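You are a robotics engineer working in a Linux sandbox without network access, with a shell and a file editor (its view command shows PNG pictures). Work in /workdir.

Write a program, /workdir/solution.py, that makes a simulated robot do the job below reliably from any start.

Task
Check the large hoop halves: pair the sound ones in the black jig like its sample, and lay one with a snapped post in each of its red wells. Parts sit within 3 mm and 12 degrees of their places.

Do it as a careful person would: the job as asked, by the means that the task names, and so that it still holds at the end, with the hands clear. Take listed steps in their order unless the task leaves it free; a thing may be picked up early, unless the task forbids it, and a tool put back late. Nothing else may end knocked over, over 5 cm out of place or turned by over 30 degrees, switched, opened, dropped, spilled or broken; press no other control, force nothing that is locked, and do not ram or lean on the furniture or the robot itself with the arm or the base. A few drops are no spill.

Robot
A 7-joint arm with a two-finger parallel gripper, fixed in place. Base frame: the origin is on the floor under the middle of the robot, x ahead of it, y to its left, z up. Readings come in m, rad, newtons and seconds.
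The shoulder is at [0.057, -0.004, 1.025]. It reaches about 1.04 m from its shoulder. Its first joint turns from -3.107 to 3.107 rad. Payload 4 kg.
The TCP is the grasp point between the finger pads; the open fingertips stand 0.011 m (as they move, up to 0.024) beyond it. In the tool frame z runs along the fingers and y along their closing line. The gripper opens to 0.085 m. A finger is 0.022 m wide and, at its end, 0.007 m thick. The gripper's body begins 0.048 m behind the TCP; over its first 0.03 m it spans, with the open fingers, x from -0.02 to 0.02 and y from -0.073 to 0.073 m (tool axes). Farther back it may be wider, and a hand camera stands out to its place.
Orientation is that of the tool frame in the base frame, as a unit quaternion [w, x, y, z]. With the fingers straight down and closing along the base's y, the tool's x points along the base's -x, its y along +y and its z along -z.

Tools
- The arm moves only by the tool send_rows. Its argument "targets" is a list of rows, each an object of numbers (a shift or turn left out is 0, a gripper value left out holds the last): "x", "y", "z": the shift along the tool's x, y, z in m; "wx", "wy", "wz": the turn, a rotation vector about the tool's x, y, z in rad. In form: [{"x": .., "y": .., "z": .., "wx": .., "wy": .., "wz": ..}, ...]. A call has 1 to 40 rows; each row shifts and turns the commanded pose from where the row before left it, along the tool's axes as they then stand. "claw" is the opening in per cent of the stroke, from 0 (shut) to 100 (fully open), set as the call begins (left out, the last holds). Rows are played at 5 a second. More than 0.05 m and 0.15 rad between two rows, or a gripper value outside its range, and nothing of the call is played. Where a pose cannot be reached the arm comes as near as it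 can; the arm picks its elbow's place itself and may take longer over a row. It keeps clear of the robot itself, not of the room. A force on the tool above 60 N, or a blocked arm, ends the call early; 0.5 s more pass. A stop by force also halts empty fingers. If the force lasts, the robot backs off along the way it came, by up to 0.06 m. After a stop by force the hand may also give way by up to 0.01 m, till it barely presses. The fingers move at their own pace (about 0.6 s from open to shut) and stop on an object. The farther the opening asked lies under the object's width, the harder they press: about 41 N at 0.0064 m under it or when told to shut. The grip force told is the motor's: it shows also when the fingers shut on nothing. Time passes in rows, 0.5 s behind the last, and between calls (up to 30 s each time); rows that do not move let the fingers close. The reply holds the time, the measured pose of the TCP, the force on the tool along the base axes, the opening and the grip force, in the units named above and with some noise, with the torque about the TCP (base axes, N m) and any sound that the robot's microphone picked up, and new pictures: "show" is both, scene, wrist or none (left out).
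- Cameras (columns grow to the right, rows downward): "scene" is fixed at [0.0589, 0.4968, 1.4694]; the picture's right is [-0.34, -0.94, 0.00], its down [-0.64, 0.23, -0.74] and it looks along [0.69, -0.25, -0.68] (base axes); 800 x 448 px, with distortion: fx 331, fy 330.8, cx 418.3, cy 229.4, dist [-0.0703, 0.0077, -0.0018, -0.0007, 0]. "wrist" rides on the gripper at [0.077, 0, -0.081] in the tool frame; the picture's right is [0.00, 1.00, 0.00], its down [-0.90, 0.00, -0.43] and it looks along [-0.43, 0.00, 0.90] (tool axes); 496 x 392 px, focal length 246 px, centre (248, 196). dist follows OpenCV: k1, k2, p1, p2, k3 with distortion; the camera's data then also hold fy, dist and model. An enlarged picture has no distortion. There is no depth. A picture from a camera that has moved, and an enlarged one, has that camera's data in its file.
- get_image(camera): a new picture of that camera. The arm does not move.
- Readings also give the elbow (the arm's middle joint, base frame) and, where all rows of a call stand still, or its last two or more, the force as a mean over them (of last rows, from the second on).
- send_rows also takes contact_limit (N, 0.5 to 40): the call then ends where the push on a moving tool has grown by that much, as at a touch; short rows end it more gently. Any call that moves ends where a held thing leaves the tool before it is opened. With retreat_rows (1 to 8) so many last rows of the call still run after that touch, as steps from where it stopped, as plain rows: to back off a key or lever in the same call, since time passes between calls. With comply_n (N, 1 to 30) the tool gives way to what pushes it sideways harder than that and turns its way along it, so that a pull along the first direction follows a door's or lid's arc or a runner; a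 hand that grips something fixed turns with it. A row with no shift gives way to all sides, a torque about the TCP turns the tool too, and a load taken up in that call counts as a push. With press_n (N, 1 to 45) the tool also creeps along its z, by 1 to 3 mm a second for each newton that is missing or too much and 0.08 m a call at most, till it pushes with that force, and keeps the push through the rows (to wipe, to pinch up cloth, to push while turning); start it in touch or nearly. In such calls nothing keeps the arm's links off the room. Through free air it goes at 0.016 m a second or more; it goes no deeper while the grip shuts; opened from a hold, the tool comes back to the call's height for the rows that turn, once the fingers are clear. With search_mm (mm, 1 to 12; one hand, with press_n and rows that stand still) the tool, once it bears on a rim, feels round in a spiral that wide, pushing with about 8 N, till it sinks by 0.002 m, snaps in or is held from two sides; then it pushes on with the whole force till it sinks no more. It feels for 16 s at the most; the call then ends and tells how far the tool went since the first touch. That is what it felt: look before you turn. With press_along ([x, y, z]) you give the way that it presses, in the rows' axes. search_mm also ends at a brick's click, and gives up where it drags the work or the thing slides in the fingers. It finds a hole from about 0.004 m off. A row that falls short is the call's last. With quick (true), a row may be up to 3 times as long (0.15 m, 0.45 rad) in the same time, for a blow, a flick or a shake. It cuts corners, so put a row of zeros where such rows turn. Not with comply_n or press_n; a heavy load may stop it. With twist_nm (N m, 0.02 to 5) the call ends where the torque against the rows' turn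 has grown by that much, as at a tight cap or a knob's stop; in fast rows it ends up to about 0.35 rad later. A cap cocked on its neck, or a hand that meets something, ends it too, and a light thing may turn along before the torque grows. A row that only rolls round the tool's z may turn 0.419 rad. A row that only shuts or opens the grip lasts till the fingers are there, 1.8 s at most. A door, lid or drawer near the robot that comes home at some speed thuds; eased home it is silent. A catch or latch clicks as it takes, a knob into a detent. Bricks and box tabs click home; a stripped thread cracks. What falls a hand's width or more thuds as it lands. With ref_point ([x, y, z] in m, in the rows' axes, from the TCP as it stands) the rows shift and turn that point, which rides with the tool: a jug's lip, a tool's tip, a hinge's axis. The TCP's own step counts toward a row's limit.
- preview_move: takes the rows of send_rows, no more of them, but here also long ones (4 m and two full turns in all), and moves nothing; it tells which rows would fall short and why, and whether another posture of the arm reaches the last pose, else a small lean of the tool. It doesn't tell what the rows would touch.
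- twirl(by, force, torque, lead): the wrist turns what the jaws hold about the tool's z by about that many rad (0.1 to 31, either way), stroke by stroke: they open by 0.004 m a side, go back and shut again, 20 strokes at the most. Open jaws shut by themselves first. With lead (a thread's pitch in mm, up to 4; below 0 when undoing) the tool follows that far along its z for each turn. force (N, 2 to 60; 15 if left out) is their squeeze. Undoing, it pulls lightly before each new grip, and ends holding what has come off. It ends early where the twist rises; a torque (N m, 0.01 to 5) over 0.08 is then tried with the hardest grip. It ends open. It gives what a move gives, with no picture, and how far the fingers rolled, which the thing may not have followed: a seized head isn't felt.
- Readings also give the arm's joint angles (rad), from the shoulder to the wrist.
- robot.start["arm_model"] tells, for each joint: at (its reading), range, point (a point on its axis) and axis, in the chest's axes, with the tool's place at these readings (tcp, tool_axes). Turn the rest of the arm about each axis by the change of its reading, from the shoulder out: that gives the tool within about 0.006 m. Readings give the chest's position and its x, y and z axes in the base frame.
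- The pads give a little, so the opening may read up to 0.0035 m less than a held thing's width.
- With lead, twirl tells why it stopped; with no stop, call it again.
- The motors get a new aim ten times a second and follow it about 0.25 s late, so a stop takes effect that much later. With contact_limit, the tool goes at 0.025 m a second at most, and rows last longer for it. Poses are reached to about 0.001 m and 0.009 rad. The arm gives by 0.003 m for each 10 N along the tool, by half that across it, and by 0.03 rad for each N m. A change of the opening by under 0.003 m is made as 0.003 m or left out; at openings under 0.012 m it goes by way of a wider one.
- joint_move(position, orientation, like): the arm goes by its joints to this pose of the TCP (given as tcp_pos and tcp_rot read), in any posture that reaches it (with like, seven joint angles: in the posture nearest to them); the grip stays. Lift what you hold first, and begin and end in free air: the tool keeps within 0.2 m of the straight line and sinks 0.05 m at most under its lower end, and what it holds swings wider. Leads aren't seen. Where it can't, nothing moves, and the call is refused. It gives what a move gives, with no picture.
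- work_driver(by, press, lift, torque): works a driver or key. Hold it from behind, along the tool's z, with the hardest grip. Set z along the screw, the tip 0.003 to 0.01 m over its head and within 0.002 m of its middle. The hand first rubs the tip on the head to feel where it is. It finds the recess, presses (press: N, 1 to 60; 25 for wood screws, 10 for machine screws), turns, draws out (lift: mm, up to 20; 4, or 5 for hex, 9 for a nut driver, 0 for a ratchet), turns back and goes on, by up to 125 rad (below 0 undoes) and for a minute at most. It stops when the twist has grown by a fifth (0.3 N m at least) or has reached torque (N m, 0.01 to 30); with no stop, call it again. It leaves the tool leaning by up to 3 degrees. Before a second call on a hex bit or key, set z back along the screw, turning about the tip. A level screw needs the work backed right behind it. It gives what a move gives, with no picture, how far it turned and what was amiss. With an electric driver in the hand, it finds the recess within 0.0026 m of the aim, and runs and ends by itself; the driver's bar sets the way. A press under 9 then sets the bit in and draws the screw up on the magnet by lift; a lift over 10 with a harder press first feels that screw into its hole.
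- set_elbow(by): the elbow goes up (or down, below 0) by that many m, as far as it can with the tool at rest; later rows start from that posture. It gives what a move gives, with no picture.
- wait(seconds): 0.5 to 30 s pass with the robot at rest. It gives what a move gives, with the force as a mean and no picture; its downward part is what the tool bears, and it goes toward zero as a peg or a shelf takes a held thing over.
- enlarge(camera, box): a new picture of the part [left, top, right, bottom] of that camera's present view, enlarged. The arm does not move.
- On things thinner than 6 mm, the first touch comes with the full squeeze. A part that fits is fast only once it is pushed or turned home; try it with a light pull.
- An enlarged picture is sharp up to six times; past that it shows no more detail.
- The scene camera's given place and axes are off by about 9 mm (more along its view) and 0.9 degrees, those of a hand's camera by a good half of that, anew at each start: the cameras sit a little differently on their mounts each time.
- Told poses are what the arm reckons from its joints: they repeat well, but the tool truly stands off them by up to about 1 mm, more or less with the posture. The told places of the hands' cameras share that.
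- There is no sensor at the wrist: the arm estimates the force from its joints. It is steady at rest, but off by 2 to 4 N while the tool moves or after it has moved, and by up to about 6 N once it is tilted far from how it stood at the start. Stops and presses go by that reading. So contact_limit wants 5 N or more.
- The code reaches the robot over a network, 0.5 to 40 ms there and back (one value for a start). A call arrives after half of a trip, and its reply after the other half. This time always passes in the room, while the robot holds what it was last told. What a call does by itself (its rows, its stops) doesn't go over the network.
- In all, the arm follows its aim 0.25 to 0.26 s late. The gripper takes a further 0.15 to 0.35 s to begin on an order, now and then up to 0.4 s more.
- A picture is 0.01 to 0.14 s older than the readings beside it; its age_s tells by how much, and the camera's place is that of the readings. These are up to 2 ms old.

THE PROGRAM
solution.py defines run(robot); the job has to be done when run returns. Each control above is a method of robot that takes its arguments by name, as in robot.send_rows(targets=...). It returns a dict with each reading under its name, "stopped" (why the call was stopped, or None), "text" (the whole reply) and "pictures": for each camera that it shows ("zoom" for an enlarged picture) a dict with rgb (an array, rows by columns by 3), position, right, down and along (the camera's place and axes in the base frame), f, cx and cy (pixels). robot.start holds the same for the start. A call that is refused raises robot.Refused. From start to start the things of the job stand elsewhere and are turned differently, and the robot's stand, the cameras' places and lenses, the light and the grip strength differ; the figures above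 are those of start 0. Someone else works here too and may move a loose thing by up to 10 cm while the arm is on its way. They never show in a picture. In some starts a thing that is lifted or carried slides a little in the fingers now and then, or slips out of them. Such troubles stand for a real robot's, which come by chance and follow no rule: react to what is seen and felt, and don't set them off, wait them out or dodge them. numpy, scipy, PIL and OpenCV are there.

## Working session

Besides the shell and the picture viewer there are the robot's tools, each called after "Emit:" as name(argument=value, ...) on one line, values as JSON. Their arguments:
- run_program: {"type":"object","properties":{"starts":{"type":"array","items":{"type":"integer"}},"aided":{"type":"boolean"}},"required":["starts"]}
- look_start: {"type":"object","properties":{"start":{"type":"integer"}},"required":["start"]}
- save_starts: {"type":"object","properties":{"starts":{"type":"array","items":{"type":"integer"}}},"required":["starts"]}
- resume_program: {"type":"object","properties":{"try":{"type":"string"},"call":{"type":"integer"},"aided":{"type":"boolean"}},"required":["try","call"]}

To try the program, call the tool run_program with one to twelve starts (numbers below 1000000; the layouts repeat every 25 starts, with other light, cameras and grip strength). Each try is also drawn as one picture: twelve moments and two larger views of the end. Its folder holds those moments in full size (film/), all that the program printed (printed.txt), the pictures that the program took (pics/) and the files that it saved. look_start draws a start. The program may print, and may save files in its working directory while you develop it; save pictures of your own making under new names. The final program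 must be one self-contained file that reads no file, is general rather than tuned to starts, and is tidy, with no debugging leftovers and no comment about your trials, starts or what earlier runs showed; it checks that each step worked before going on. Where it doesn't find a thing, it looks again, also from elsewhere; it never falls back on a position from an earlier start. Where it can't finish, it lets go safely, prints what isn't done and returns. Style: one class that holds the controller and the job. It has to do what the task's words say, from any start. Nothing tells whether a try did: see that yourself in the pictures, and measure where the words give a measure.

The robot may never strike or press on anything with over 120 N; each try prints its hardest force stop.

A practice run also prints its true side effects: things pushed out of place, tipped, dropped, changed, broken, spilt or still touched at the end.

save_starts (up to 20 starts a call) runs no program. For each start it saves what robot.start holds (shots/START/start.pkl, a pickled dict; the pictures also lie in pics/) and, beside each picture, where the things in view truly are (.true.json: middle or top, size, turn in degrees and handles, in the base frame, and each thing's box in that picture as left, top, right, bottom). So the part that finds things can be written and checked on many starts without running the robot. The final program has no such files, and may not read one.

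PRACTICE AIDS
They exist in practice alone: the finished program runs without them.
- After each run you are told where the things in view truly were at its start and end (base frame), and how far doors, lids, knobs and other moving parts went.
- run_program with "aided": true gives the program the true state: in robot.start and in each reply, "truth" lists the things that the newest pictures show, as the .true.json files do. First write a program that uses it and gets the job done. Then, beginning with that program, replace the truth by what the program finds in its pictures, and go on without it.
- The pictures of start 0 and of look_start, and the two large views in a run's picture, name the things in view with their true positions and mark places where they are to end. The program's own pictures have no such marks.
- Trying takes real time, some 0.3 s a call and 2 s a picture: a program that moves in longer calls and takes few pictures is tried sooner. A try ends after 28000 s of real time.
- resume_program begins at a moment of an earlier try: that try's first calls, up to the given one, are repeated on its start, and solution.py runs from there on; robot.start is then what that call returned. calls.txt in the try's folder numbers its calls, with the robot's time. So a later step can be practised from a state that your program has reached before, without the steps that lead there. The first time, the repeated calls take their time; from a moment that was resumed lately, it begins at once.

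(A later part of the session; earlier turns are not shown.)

View /tmp/m1.png

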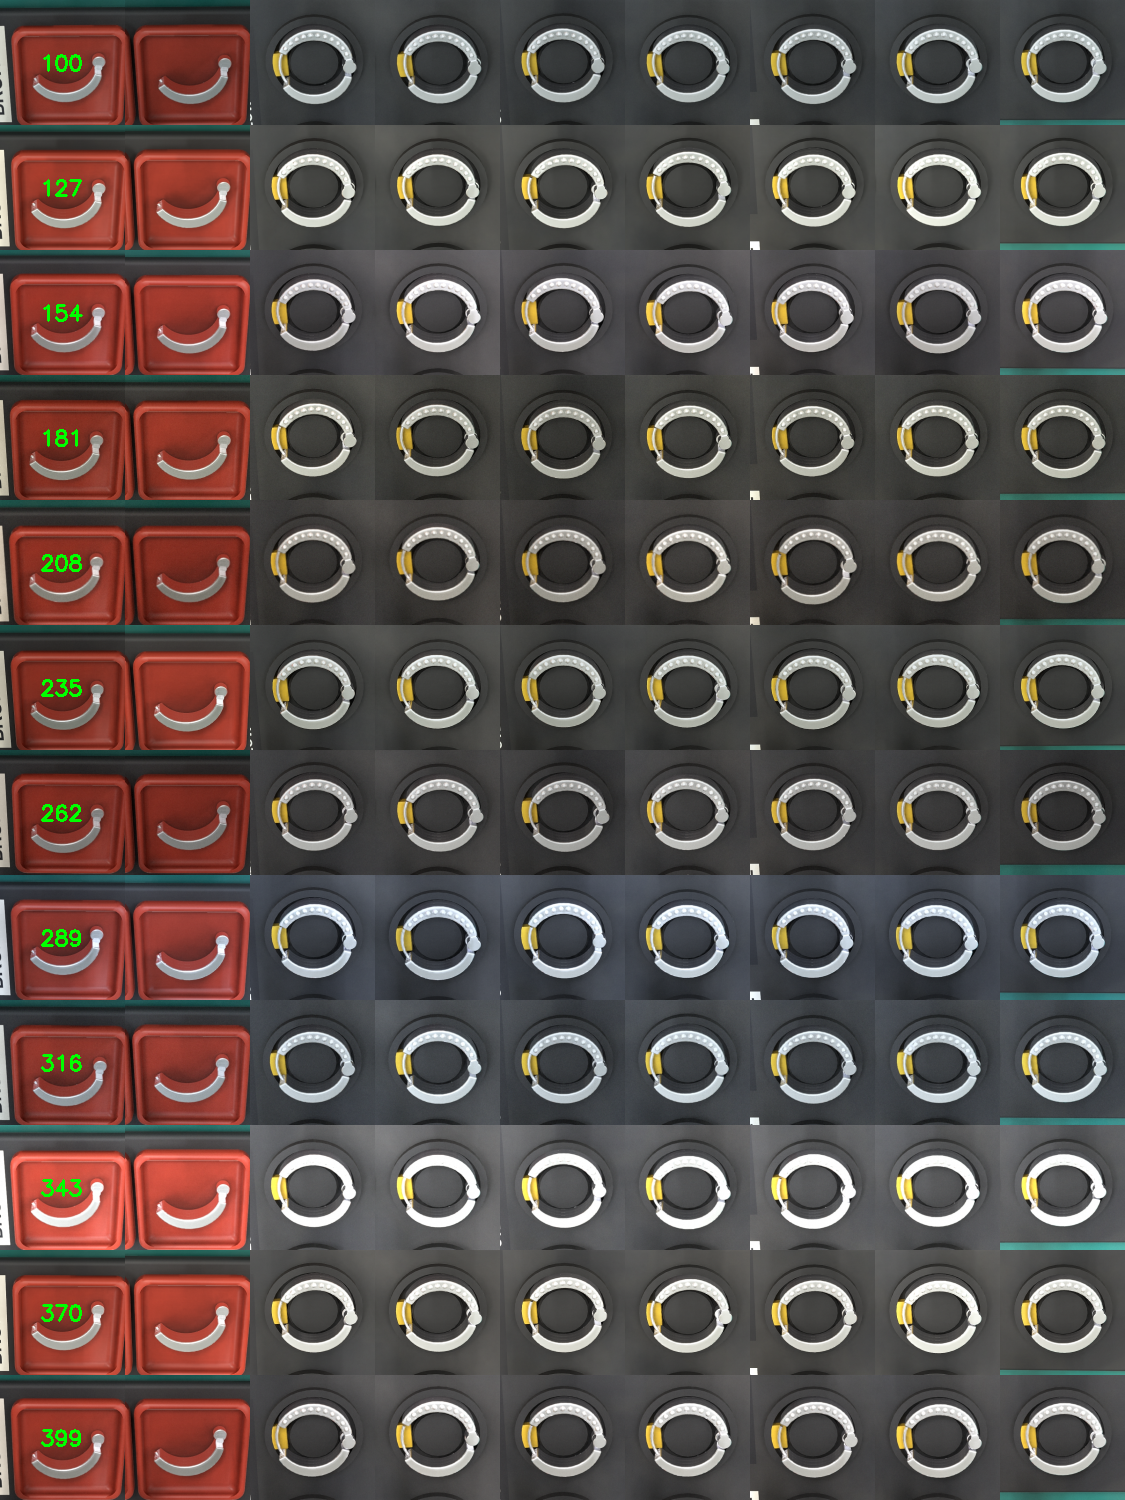

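View /tmp/m.png

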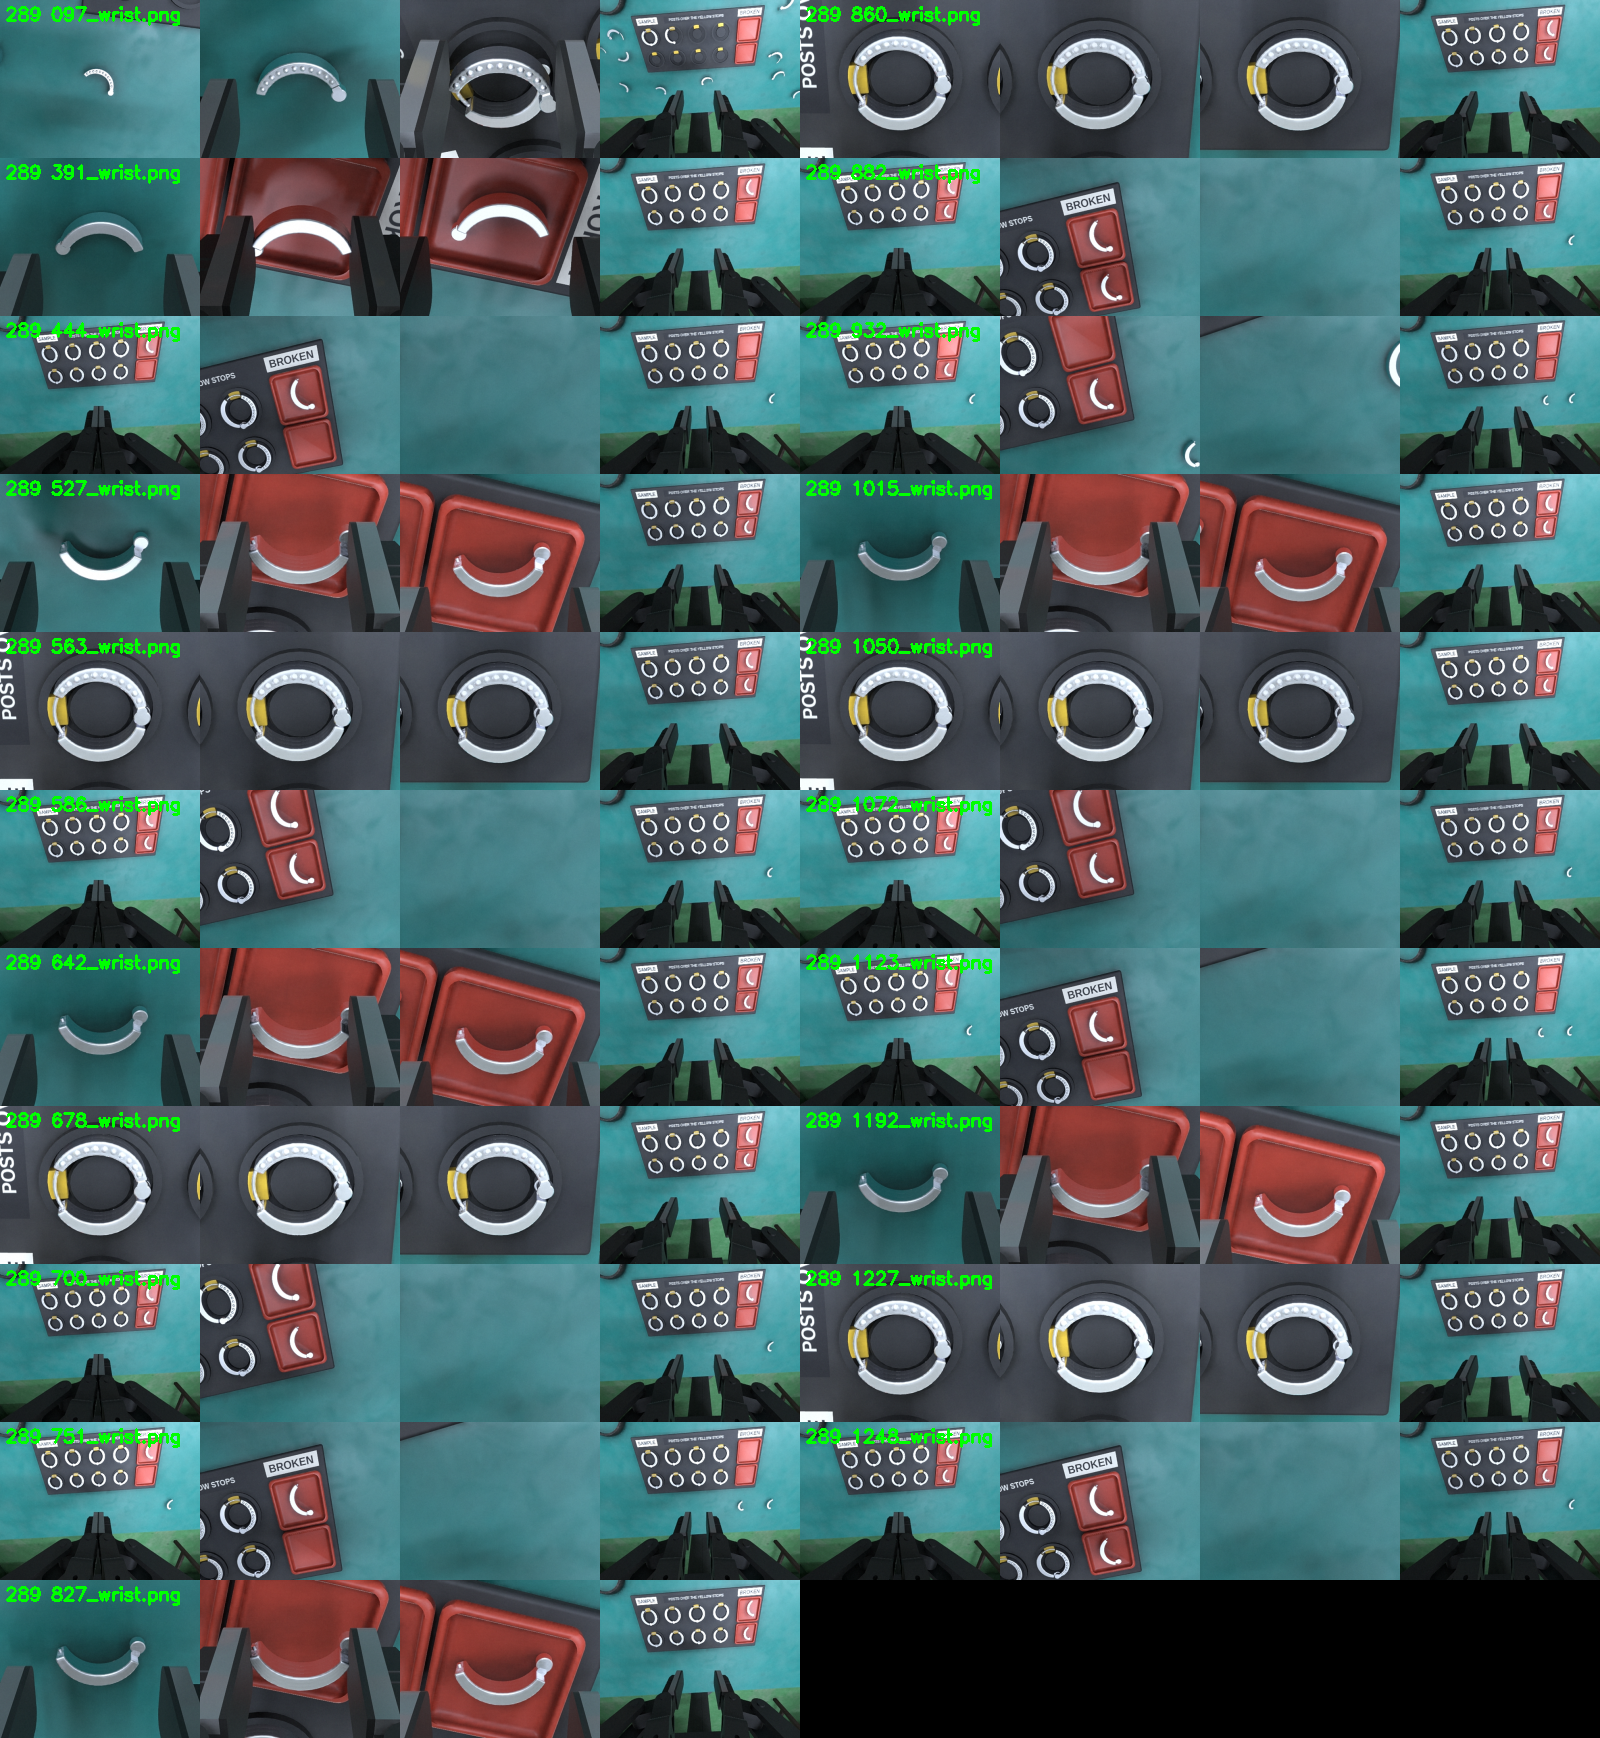

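```bash
cd /workdir && cat build.sh && wc -l solution.py && cat src/b_job.py
```

```text
cd /workdir
if [ "$1" = final ]; then cat src/a_vision.py src/b_job.py > solution.py; else cat src/a_vision.py src/b_job.py src/z_dev.py $1 > solution.py; fi
python3 -c "import solution"
1191 solution.py


# ---------------------------------------------------------------- the hand

def hand_rot(heading, tilt=0.0, roll=0.0):
    """The hand with its camera towards the heading and its fingers tilted that way."""
    return about_z(heading) @ FINGERS_DOWN @ turn([0, tilt, 0]) @ turn([roll, 0, 0])


def hand_angles(rot):
    return Rotation.from_matrix(rot @ FINGERS_DOWN).as_euler("ZYX") * [1, -1, 1]


def row_between(start, end):
    shift = to_local(start, to_world(end, -TIP * UP)) + TIP * UP
    spin = Rotation.from_matrix(start.rot.T @ end.rot).as_rotvec()
    return dict(zip(("x", "y", "z", "wx", "wy", "wz"), np.r_[shift, spin].tolist()))


def make_grip(point, heading, tilt, opening, shut, cost):
    """A grip at a point given in mm; tilted, the pads' lower corner is at that point."""
    rot = hand_rot(np.radians(heading), tilt)
    pos = np.array(point) * MM + PAD * np.sign(tilt) * rot[:, 0]
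    return Grip(pos, rot, opening * MM, shut * MM, cost)


def grips_for(half):
    """Ways to hold a half, in its frame.

    Those at no cost suit its next step: into the jig, or a quarter turn towards lying flat.
    The others serve to fetch a half that lies far off, hemmed in or awkwardly turned.
    """
    side = SIDE[half.kind]
    if half.lie == "standing":
        x, y, _ = to_local(half, middle(half)) / MM
        for heading, along in itertools.product((90, 270), (-5, 5)):
            yield make_grip((x, y + along, 7), heading, 0, 14, 0, 0)
            for tilt in (0, 0.55, 0.8):
                yield make_grip((x, y + along, 2.5), heading, tilt, 20, 0, 1 + tilt)
        return
    # The pads pass over a post half's low knuckle.
    x, y, z, heading, shut = (3.3, -1.4, 3.0, -14, 25.6) if side > 0 else (-6, -1.2, 3.7, 14, 22.7)
    upturned = half.lie == "upturned"
    if upturned:
        shut = 22.7
        yield make_grip((7 * side, -1.7, 1), heading + 90 - 90 * side, 0.95, 38, shut, 0)
    aside = about_z(np.radians(heading))[:, 0] * (8.3 if side > 0 else 0)    # clears the post half
    for flip in (0, 180):
        yield make_grip(aside + (x, y, z), heading + flip, 0, 38, shut, 1.0 * upturned)
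        yield make_grip((10.5 * side, -2, 3), 80 * side + flip, 0, 19, 2, 1.5)
        for tilt in (0.55, 0.8):
            yield make_grip((x, y, 2), heading + flip, tilt, 38, 21, 1 + tilt)
            for angle in (45, 70, 95, 120):
                point = 13 * radial(side, np.radians(angle)) + 2.3 * UP
                yield make_grip(point, side * angle + flip, tilt, 19, 0, 2 + tilt)


def is_ready(half, grip):
    """Whether a half, held so, can go straight into the jig."""
    return half.lie == "flat" and not grip.cost


def finger_hull(opening):
    """Points on the outside of the fingers and their links, in the hand's frame."""
    levels = [(0, 11, 0), (0, 11, 4), (0, 11, 7.5), (10, 11, 14), (25, 11, 17),
              (42, 14, 24), (58, 20, 32), (75, 20, 40)]
    return np.array([(along * wide * MM, side * (opening / 2 + thick * MM), -back * MM)
                     for back, wide, thick in levels
                     for along in np.linspace(-1, 1, 7) for side in (-1, 1)])


class HoopSorter:
    """The arm's controller and the job."""

    def __init__(self, robot):
        self.robot = robot
        self.reply = robot.start
        self.aim = self.start_hand = self.hand()
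        model = robot.start["arm_model"]
        shoulder, elbow, wrist = np.array(model["point"])[[1, 3, 5]]
        self.shoulder = shoulder + robot.start["chest position"]
        self.arm_length = np.linalg.norm(elbow - shoulder) + np.linalg.norm(wrist - elbow)
        self.hand_length = np.linalg.norm(model["tcp"] - wrist) + TIP
        self.mount = np.zeros(6)
        self.jig = None
        self.loose = []       # halves that are still to be placed
        self.seated = {}      # by index into PLACES: the half as it sits, in the jig's frame
        self.grip = None      # the grip in use
        self.spot = None      # a pose of the hand at which the held half can be let go
        self.held = None      # the half in the fingers, in the hand's frame
        self.misses = []      # grips that failed
        self.mishaps = []     # where the hand was when something went wrong
        self.jig_fresh = True     # the jig has been located since the last half went in

    # ------------------------------------------------------------ moving

    def hand(self):
        rot = Rotation.from_quat(np.roll(self.reply["tcp_rot"], -1)).as_matrix()
        return Frame(self.reply["tcp_pos"] + TIP * rot[:, 2], rot)

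    def angles(self, pose):
        """Heading, tilt and roll, with the heading counted so that the last joint can follow."""
        angles = hand_angles(pose.rot)
        outward = bearing(pose.pos - self.shoulder)
        angles[0] = outward + wrap(angles[0] - outward)
        return angles

    def stretch(self, pose):
        """The way from the shoulder to the wrist at this pose of the hand."""
        return to_world(pose, -self.hand_length * UP) - self.shoulder

    def reaches(self, pose):
        return 0.3 < np.linalg.norm(self.stretch(pose)) < self.arm_length - 17 * MM

    def drawn_in(self, pose):
        """The pose, drawn in level as far as it takes to keep the elbow bent."""
        stretch = self.stretch(pose)
        room = np.sqrt((self.arm_length - 7 * MM) ** 2 - stretch[2] ** 2)
        excess = max(0.0, 1 - room / flat_distance(stretch, 0))
        return Frame(pose.pos - excess * stretch * [1, 1, 0], pose.rot)

    def move(self, *goals, opening=None, step=0.045, rest=4, trust=0.4, **options):
        """Take the hand through these poses; False if the move ended early.

        The arm creeps on for a moment after a move, so rest still rows end it.
        The commanded pose isn't told, so it is tracked, and drawn towards the readings by trust.
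        """
        path = [self.aim]
        for goal in goals:
            start, angles = path[-1], self.angles(path[-1])
            shift, swing = goal.pos - start.pos, self.angles(goal) - angles
            count = int(max(np.linalg.norm(shift) / step, abs(swing).sum() / 0.14)) + 1
            path += [self.drawn_in(Frame(start.pos + k * shift, hand_rot(*(angles + k * swing))))
                     for k in np.arange(1, count + 1) / count]
        path += [path[-1]] * rest
        if opening is not None:
            options["claw"] = 100 * opening / STROKE
        rows = list(map(row_between, path, path[1:]))
        for first in range(0, len(rows), 40):
            self.reply = self.robot.send_rows(targets=rows[first:first + 40], **options)
            if self.reply["stopped"] or "out of reach" in self.reply["text"]:
                self.aim = self.hand()
                return False
        aim, hand = path[-1], self.hand()
        slack = Rotation.from_matrix(hand.rot @ aim.rot.T).as_rotvec()
        self.aim = Frame(aim.pos + trust * (hand.pos - aim.pos), turn(trust * slack) @ aim.rot)
        return True

    def above(self, pose, height):
        """The pose, raised if need be to this height over the table."""
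        return raised(pose, max(0.0, self.jig.pos[2] + height - pose.pos[2]))

    def swing_to(self, pose):
        """Go to a pose in free air by the joints, with the elbow up and the wrist unwound."""
        like = [bearing(pose.pos - self.shoulder), 0.5, 0, 1.5, 0, 0.8, 0]
        with suppress(self.robot.Refused):
            self.reply = self.robot.joint_move(
                position=to_world(pose, -TIP * UP).tolist(), like=like,
                orientation=np.roll(Rotation.from_matrix(pose.rot).as_quat(), 1).tolist())
            self.aim = self.hand()

    def travel(self, pose, **options):
        """Take the hand to a pose, over everything that stands near the jig.

        The arm changes its posture if a joint gets to its end or the wrist has flipped over.
        """
        pose = self.above(pose, CLEAR_HEIGHT)
        arrived = self.move(self.above(self.aim, CLEAR_HEIGHT), pose, **options)
        if not arrived or self.reply["joint angles"][5] < 0:
            self.move(self.above(self.aim, 2 * CLEAR_HEIGHT))
            self.swing_to(self.drawn_in(self.above(pose, 2 * CLEAR_HEIGHT)))
            if not self.move(pose, **options):
                raise RuntimeError("the arm doesn't get where it is sent")

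    def settle(self, pose, across):
        """Bring the hand closely onto a pose, most closely along the direction across.

        The joints stick on tiny corrections, so each new approach starts a little higher.
        """
        self.move(pose)
        for _ in range(10):
            miss = self.hand().pos - pose.pos
            if abs(miss @ across) < 0.25 * MM and np.linalg.norm(miss) < 0.7 * MM:
                break
            target = pose._replace(pos=pose.pos - 0.3 * miss)
            if not self.move(raised(target, 2 * MM), target, trust=0.2):
                break

    # ------------------------------------------------------------ looking

    def viewpoint(self, point, distant=False):
        """A pose from which the camera looks down on a point, clear of the fingers."""
        sight = np.array([-0.06, 0, 0.24] if distant else [0.03, 0, 0.115])
        for tilt in np.arange(0.4 if distant else 0.0, 0.85, 0.1):
            rot = hand_rot(bearing(point - self.shoulder), tilt)
            pose = Frame(point - rot @ sight, rot)
            if np.linalg.norm(self.stretch(pose)) < self.arm_length - 25 * MM:
                break
        return pose

    def view(self):
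        return make_view(self.reply["pictures"]["wrist"], self.mount)

    def zoom(self, point, size):
        """An enlarged view of a square of this size round a point."""
        camera = make_view(self.robot.start["pictures"]["wrist"], self.mount)
        camera = placed(self.hand(), relative(self.start_hand, camera))
        shape = np.array(camera.rgb.shape[1::-1])
        half = shape / 2 * np.clip(size / pixel_size(camera, point) / shape[1], 1 / 6, 1)
        centre = np.clip(project(camera, point), half, shape - half)
        box = np.round(np.r_[centre - half, centre + half]).astype(int).tolist()
        reply = self.robot.enlarge(camera="wrist", box=box)
        return make_view(reply["pictures"]["zoom"], self.mount)

    def search_jig(self):
        """Look along the table until the jig shows."""
        ahead = bearing(self.start_hand.pos - self.shoulder) / 2
        for distance, aside in itertools.product((0.52, 0.62), (0, 0.45, -0.45, 0.9, -0.9)):
            heading = ahead + aside
            spot = self.shoulder + about_z(heading) @ [distance, 0, 0]
            self.swing_to(Frame(np.r_[spot[:2], self.start_hand.pos[2]], hand_rot(heading, 0.44)))
            self.move(opening=0, show="wrist")
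            jig = find_jig(self.view())
            if jig is not None:
                return jig
        raise RuntimeError("the jig is nowhere in sight")

    def calibrate(self):
        """Measure the camera's mount and the jig's place on the stops, seen from all sides."""
        pictures = [self.reply["pictures"]["wrist"]]
        for along, height, heading, tilt in (
                (-0.02, 0.14, 0, 0.44), (-0.02, 0.12, -1.6, 0), (-0.08, 0.07, -1.6, 0.6),
                (0.02, 0.06, -1.6, -0.2), (0.06, 0.1, 0, 0), (-0.11, 0.1, 0, 0),
                (-0.06, 0.06, 1.6, -0.2), (0.03, 0.07, 1.6, 0.6), (0.02, 0.06, 1.6, 0)):
            self.move(Frame(to_world(self.jig, [along, -0.02, height]),
                            hand_rot(yaw_of(self.jig) + np.pi / 2 + heading, tilt)),
                      opening=STROKE, show="wrist")
            pictures.append(self.reply["pictures"]["wrist"])
            self.mount, self.jig, misses = fit_mount(pictures, self.mount, self.jig)
        return len(misses) >= 70 and misses.std() < 0.5 * MM

    def locate_jig(self):
        """Look down on the jig and take its place anew; True if it has moved."""
        before, table = to_world(self.jig, NESTS), self.jig.pos[2]
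        for aside in (0, 0.04, -0.04):
            self.travel(self.viewpoint(to_world(self.jig, [aside, -0.02, 0.02])), show="wrist")
            jig = track_jig(self.view(), table)
            if jig is not None:
                self.jig, self.jig_fresh = jig, True
                return flat_distance(to_world(jig, NESTS), before).max() > 1.5 * MM
            self.search_jig()
            self.jig = track_jig(self.view(), table) or self.jig
        raise RuntimeError("the jig's stops can't be made out")

    def check_seats(self, indices):
        """Look closely at one nest or well, and strike off the halves that don't sit in it."""
        view = self.zoom(to_world(self.jig, PLACES[indices[0]].pos + 4 * MM * UP), 0.05)
        jig, white = align_nests(view, self.jig) or self.jig, whiteness(view)
        sound = True
        for index in indices:
            half = relative(jig, fit_half(view, white, placed(jig, self.seated.pop(index))))
            sound = sound and half.score > 0.55 and fits_place(half, PLACES[index])
            if sound:
                self.seated[index] = half
        return sound

    def seated_with(self, index):
        """The seated halves of the nest or well that this place belongs to."""
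        return [other for other in sorted(self.seated)
                if flat_distance(PLACES[other].pos, PLACES[index].pos) < MM]

    def inspect_jig(self):
        """Check all placed halves from two opposite sides, which shows one that lies high."""
        listed = dict(self.seated)
        for heading, backwards in ((np.pi, False), (0, True)):
            firsts = {self.seated_with(index)[0] for index in self.seated}
            for index in sorted(firsts, key=lambda index: PLACES[index].pos[0], reverse=backwards):
                self.move(placed(self.jig, Frame(PLACES[index].pos + 0.04 * UP, hand_rot(heading))),
                          opening=50 * MM, rest=2)
                self.check_seats(self.seated_with(index))
        if len(self.seated) < len(listed) and self.locate_jig():
            self.seated = listed
            self.inspect_jig()

    def in_place(self):
        return [placed(self.jig, half) for half in SAMPLE + list(self.seated.values())]

    def is_new(self, point, gap):
        known = self.in_place() + self.loose
        return all(flat_distance(point, middle(half)) > gap for half in known)

    def read(self, point, size, reach):
        """The flat half near a point of the table or the jig, or None; and the view of it."""
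        stray = np.all(abs(to_local(self.jig, point)[:2]) < PLATE + 5 * MM)
        point = np.r_[point[:2], self.jig.pos[2] + HEIGHT / 2 + stray * (FLOOR + RIM) / 2]
        view = self.zoom(point, size)
        novel = unexplained(view, self.jig, self.in_place())
< truncated lines 303-349 >
... look closely at a kind that is over."""
        self.loose = []
        for depth, spacing in ((-0.06, 0.15), (-0.15, 0.2), (0.03, 0.12)):
            lumps = self.sweep(depth, spacing)
            if self.locate_jig():
                self.loose = []
                continue
            self.check_lumps(lumps)
            over = Counter(half.kind for half in self.loose if half.lie == "flat") - self.wanted()
            looks = [self.look_at(half)[0] if half.kind in over else half for half in self.loose]
            self.loose = [half for half in looks if half is not None]
            if len(self.loose) >= len(self.open_places()):
                break

    # ------------------------------------------------------------ handling

    def misses_on(self, half):
        return sum(flat_distance(middle(half), miss.pos) < 0.02 for miss in self.misses)

    def choose_grip(self, half, view):
        """The best grip on a half that the arm reaches and the fingers have room for."""
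        low, bulky = clearance_maps(view, half, self.jig)
        stray = on_jig(self.jig, half)
        level = Frame(np.r_[half.pos[:2], self.jig.pos[2] + stray * (FLOOR + 0.3 * MM)],
                      about_z(yaw_of(half)))

        def cost(grip):
            hull = to_world(grip, finger_hull(grip.opening))
            cells = ((hull - middle(half))[:, 1::-1].T + SURROUNDINGS) / MM
            heights = hull[:, 2] - level.pos[2]
            gap = min(map_coordinates(low, cells[:, heights < HEIGHT + MM], order=1, cval=1).min(),
                      map_coordinates(bulky, cells[:, heights < 0.066], order=1, cval=1).min())
            heading, tilt, _ = self.angles(grip)
            twist = abs(heading - bearing(grip.pos - self.shoulder))
            failures = sum(flat_distance(grip.pos, miss.pos) < 4 * MM
                           and abs(grip.rot - miss.rot).max() < 0.2 for miss in self.misses)
            return (grip.cost + 0.1 * twist + 10 * (twist > 2.5 - min(tilt, 0.55)) + 2 * failures
                    + 2 * np.sqrt(max(0, 1.5 - gap / MM)))

        grips = [placed(level, grip) for grip in grips_for(half)]
        grip = min(filter(self.reaches, grips), key=cost, default=None)
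        return grip._replace(cost=1) if grip and stray else grip

    def holding(self):
        """Whether a half is between the fingers, and squarely so if it is bound for the jig."""
        square = is_ready(self.held, self.grip)
        least, most = (4.6 * MM, 32 * MM) if square else (1.5 * MM, self.grip.opening - MM)
        return (self.reply["finger_force"] > 4
                and self.grip.shut + least < self.reply["gripper_width"] < most)

    def pick(self, half, grip):
        """Take a half off the table or the jig; False if it isn't in the fingers afterwards."""
        self.travel(grip, opening=grip.opening, rest=1)
        if not self.move(raised(grip, HOVER), contact_limit=TOUCH):
            return False
        if half.lie != "standing" and not on_jig(self.jig, half):
            view = self.zoom(middle(half), 0.055)
            white = whiteness(view)
            seen = fit_half(view, white, half)
            misread = is_ready(half, grip) and kind_of(view, white, seen) != half.kind
            if seen.score < 0.5 or misread:
                return False
            grip, half = placed(seen, relative(half, grip)), seen
        arrived = self.move(grip, contact_limit=TOUCH)
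        miss = self.hand().pos - grip.pos
        if not arrived:
            if is_ready(half, grip) or miss[2] > 4 * MM:
                return False
            self.move(raised(self.aim, 0.8 * MM))
        elif abs(miss[2]) > 0.6 * MM or np.linalg.norm(miss) > 1.5 * MM:
            self.move(raised(grip, 2 * MM), grip, contact_limit=TOUCH)
        shut = self.move(opening=grip.shut, rest=2, trust=0)
        hand = self.hand()
        centred = half._replace(pos=half.pos - to_local(hand, grip.pos)[1] * hand.rot[:, 1])
        self.grip, self.held = grip, relative(hand, centred)
        if not (shut and self.holding()):
            self.release()
        return self.held is not None

    def release(self):
        """Open the fingers where they are and draw them back."""
        self.move(opening=self.grip.opening - MM, rest=2, trust=0)
        self.held = None
        self.move(self.aim._replace(pos=to_world(self.aim, -HOVER * UP)))

    def carry(self, pose, **options):
        """Bring the held half over a pose of the hand; False if it is lost on the way."""
        height = CARRY_HEIGHT + (10 * MM if self.grip.cost else 0)
        arrived = self.move(self.above(self.aim, height), self.above(pose, height), pose, **options)
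        if not arrived and self.holding():
            self.travel(pose)
            arrived = self.move(pose, **options)
        if not self.holding():
            self.release()
        return arrived and self.held is not None

    def lay_down(self):
        """Set the held half down on its spot of the table; None if there is none to set down."""
        if self.held is not None:
            self.carry(raised(self.spot, 12 * MM), rest=1)
        if self.held is None:
            return None
        self.move(raised(self.spot, 0.7 * MM), rest=2, contact_limit=TOUCH)
        half = placed(self.hand(), self.held)
        self.release()
        return half

    def free_spot(self, near):
        """A point of bare table, well within the upright hand's reach."""
        spots = to_world(self.jig, [(x, y, 0) for x in np.arange(-0.3, 0.31, 0.02)
                                    for y in np.arange(-0.15, 0, 0.02)
                                    if abs(x) > 0.19 or y < -0.11])
        taken = [middle(half) for half in self.loose] + [near]
        for _ in range(8):
            room = flat_distance(spots[:, None], np.array(taken)).min(1)
            merit = (20 * np.minimum(room, 0.06) - 0.5 * flat_distance(spots, near)
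                     - 2 * abs(flat_distance(spots, self.shoulder) - 0.6))
            spot = spots[merit.argmax()]
            self.travel(self.viewpoint(spot), rest=1)
            if is_bare(self.zoom(spot, 0.1), spot, 0.038):
                return spot
            taken.append(spot)
        raise RuntimeError("there is no free spot on the table")

    def landing(self, half, grip):
        """The pose of the hand that leaves a half on a free spot, better fit for its next step."""
        spot = self.free_spot(grip.pos)
        heading, tilt, _ = self.angles(grip)
        outward = bearing(grip.pos - self.shoulder)
        twist, roll = heading - outward, 0
        height = grip.pos[2] - spot[2] - FLOOR * on_jig(self.jig, half)
        if half.lie != "flat" and grip.cost:
            facing = self.angles(placed(half, next(grips_for(half))))[0] - outward
            twist = np.clip(wrap(twist + np.copysign(1.2, facing) - facing), -1.7, 1.7)
        elif half.lie == "upturned":
            twist, tilt, height = np.copysign(1.4, twist), -0.45, 5.5 * MM
        elif half.lie == "standing":
            way = np.sign(grip.rot[:, 1] @ half.rot[:, 0])
            twist, roll, height = -0.6 * way, 0.8 * way, 8 * MM
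        heading = bearing(spot - self.shoulder) + twist
        return Frame(spot + height * UP, hand_rot(heading, tilt, roll))

    def entry(self, index):
        """The pose in which a half has the most room to go into its place, in the jig's frame."""
        place = PLACES[index]
        if place.kind == "post":
            return place._replace(pos=place.pos + [0, 0.35 * MM, 0.7 * MM], rot=about_z(-0.015))
        if place.kind == "broken":
            return raised(place, 3.3 * MM)    # the fingers open over the well's rim
        post = self.seated[index - 1]
        x, y, _ = (post.pos - place.pos) / MM
        offset = np.array([np.clip(x / 2 - 0.1, -0.4, 0.3), np.clip(y - 0.3, -0.7, 0.4), 1.0]) * MM
        return place._replace(pos=place.pos + offset,
                              rot=about_z(np.clip(wrap(yaw_of(post)) + 0.025, -0.03, 0.07)))

    def hand_for(self, half):
        """The upright pose of the hand that brings the held half to this pose."""
        rot = hand_rot(hand_angles(half.rot @ self.held.rot.T)[0])
        return Frame(half.pos - rot @ self.held.pos, rot)

    def check_held(self, view):
        """Measure the half in the fingers; False if it no longer lies as it was taken."""
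        expected = placed(self.hand(), self.held)
        seen = fit_half(view, whiteness(view), expected)
        shift, swing = middle(seen) - middle(expected), wrap(yaw_of(seen) - yaw_of(expected))
        if seen.score < 0.45 or np.linalg.norm(shift) > 1.2 * MM or abs(swing) > 0.07:
            return False
        blend = seen._replace(pos=0.75 * seen.pos + 0.25 * expected.pos,
                              rot=about_z(0.75 * swing) @ expected.rot)
        self.held = relative(self.hand(), blend)
        return True

    def insert(self, entry):
        """Lower the held half to this pose; False if it keeps meeting something."""
        for x, y, yaw in ((0, 0, 0), (0, 0, 0), (0.4, 0, 0), (-0.4, 0, 0),
                          (0, 0.4, 0.02), (0, -0.4, -0.02)):
            pose = self.hand_for(placed(entry, Frame(np.array([x, y, 0]) * MM, about_z(yaw))))
            self.settle(raised(pose, 4.3 * MM), self.jig.rot[:, 0])
            if not self.holding():
                return False
            self.move(pose, step=2.5 * MM, rest=2, trust=0)
            if self.hand().pos[2] - pose.pos[2] < 1.1 * MM:
                return True
        return False

    def put(self, index):
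        """Bring the held half to its place; False unless it is then seen to sit there."""
        entry = self.entry(index)
        if not self.carry(raised(self.hand_for(placed(self.jig, entry)), 10 * MM)):
            return False
        view = self.zoom(middle(placed(self.hand(), self.held)), 0.045)
        jig = align_nests(view, self.jig)
        if jig is None and entry.kind != "broken" and not self.jig_fresh:
            return False
        if not (self.check_held(view) and self.insert(placed(jig or self.jig, entry))):
            return False
        self.release()
        self.seated[index], self.jig_fresh = PLACES[index], False
        return self.check_seats(self.seated_with(index))

    # ------------------------------------------------------------ the job

    def open_places(self):
        return [index for index in range(len(PLACES)) if index not in self.seated]

    def wanted(self):
        return Counter(PLACES[index].kind for index in self.open_places())

    def next_task(self, in_order=True):
        """The next half to move and its place, which is None if it has to be laid right first."""
        def effort(half):
            gaps = [flat_distance(middle(half), middle(other))
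                    for other in self.loose if other is not half]
            return flat_distance(half.pos, self.shoulder) - 5 * min(gaps + [0.06])

        strays = [half for half in self.loose if on_jig(self.jig, half)]
        others = sorted((half for half in self.loose if not on_jig(self.jig, half)), key=effort)
        tasks = [(half, None) for half in sorted(strays, key=lambda half: half.kind != "catch")]
        tasks += [(half, None) for half in others if half.lie != "flat"]
        pairing = any(PLACES[index].kind != "broken" for index in self.open_places())
        for index in self.open_places():
            place = placed(self.jig, PLACES[index])
            ready = {"post": True, "catch": index - 1 in self.seated,
                     "broken": not (pairing and in_order)}[place.kind]
            if ready and all(flat_distance(middle(half), place.pos) > 0.04 for half in strays):
                tasks += [(half, index) for half in others
                          if (half.kind, half.lie) == (place.kind, "flat")]
        return min(tasks, key=lambda task: self.misses_on(task[0]) // 3, default=None)

    def handle(self, listed, index):
        """Put a half in its place, or first lay it so that it can be gripped well.

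        False if things may no longer lie as they are listed.
        """
        self.loose = [half for half in self.loose if half is not listed]
        half, view = self.look_at(listed)
        grip = half and self.choose_grip(half, view)
        if grip is None:
            return False
        ready = is_ready(half, grip)
        if ready and (index is None or half.kind != PLACES[index].kind):
            self.loose.append(half)
            return True
        self.spot = grip if ready else self.landing(half, grip)
        if self.pick(half, grip) and ready and self.put(index):
            return True
        laid = self.lay_down()
        if laid is None:
            self.misses.append(grip)
        if laid is None or ready or on_jig(self.jig, half):
            return False
        if not grip.cost:
            if half.lie == "standing":
                return False
            ahead = about_z(self.angles(self.spot)[0])
            laid = standing_half(np.r_[middle(laid)[:2], self.jig.pos[2]], ahead)
        self.loose.append(laid)
        return True

    def work(self):
        """Measure the jig; then survey, place and inspect for as long as that gets anywhere."""
        for _ in range(3):
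            self.jig = self.search_jig()
            if self.calibrate():
                break
        else:
            raise RuntimeError("the jig can't be measured well enough")
        most, fruitless = 0, 0
        while self.open_places() and fruitless < 18:
            self.survey()
            task = self.next_task() or self.next_task(in_order=False)
            fruitless += 1 if task else 6
            for _ in range(3 * len(PLACES)):
                if task is None:
                    break
                if not self.handle(*task):
                    self.mishaps.append(self.hand().pos)
                    break
                task = self.next_task()
            self.locate_jig()
            self.inspect_jig()
            if len(self.seated) > most:
                most, fruitless = len(self.seated), 0

    def withdraw(self):
        """Set down what is still held, and take the hand up and away from the work."""
        if self.held is not None:
            self.move(raised(self.aim, self.spot.pos[2] - self.aim.pos[2]), contact_limit=TOUCH)
            self.release()
        if self.jig is not None:
            self.move(self.above(self.aim, 2 * CLEAR_HEIGHT))

    def run(self):
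        """Do the job, withdraw whatever has happened, and tell what is left undone."""
        for step in (self.work, self.withdraw):
            try:
                step()
            except Exception as trouble:
                print("Stopped:", trouble)
        for kind, count in self.wanted().items():
            print(f"Not done: {count} of the {kind} halves not in place.")
        if not self.wanted():
            print("All halves are in place.")


def run(robot):
    HoopSorter(robot).run()
```

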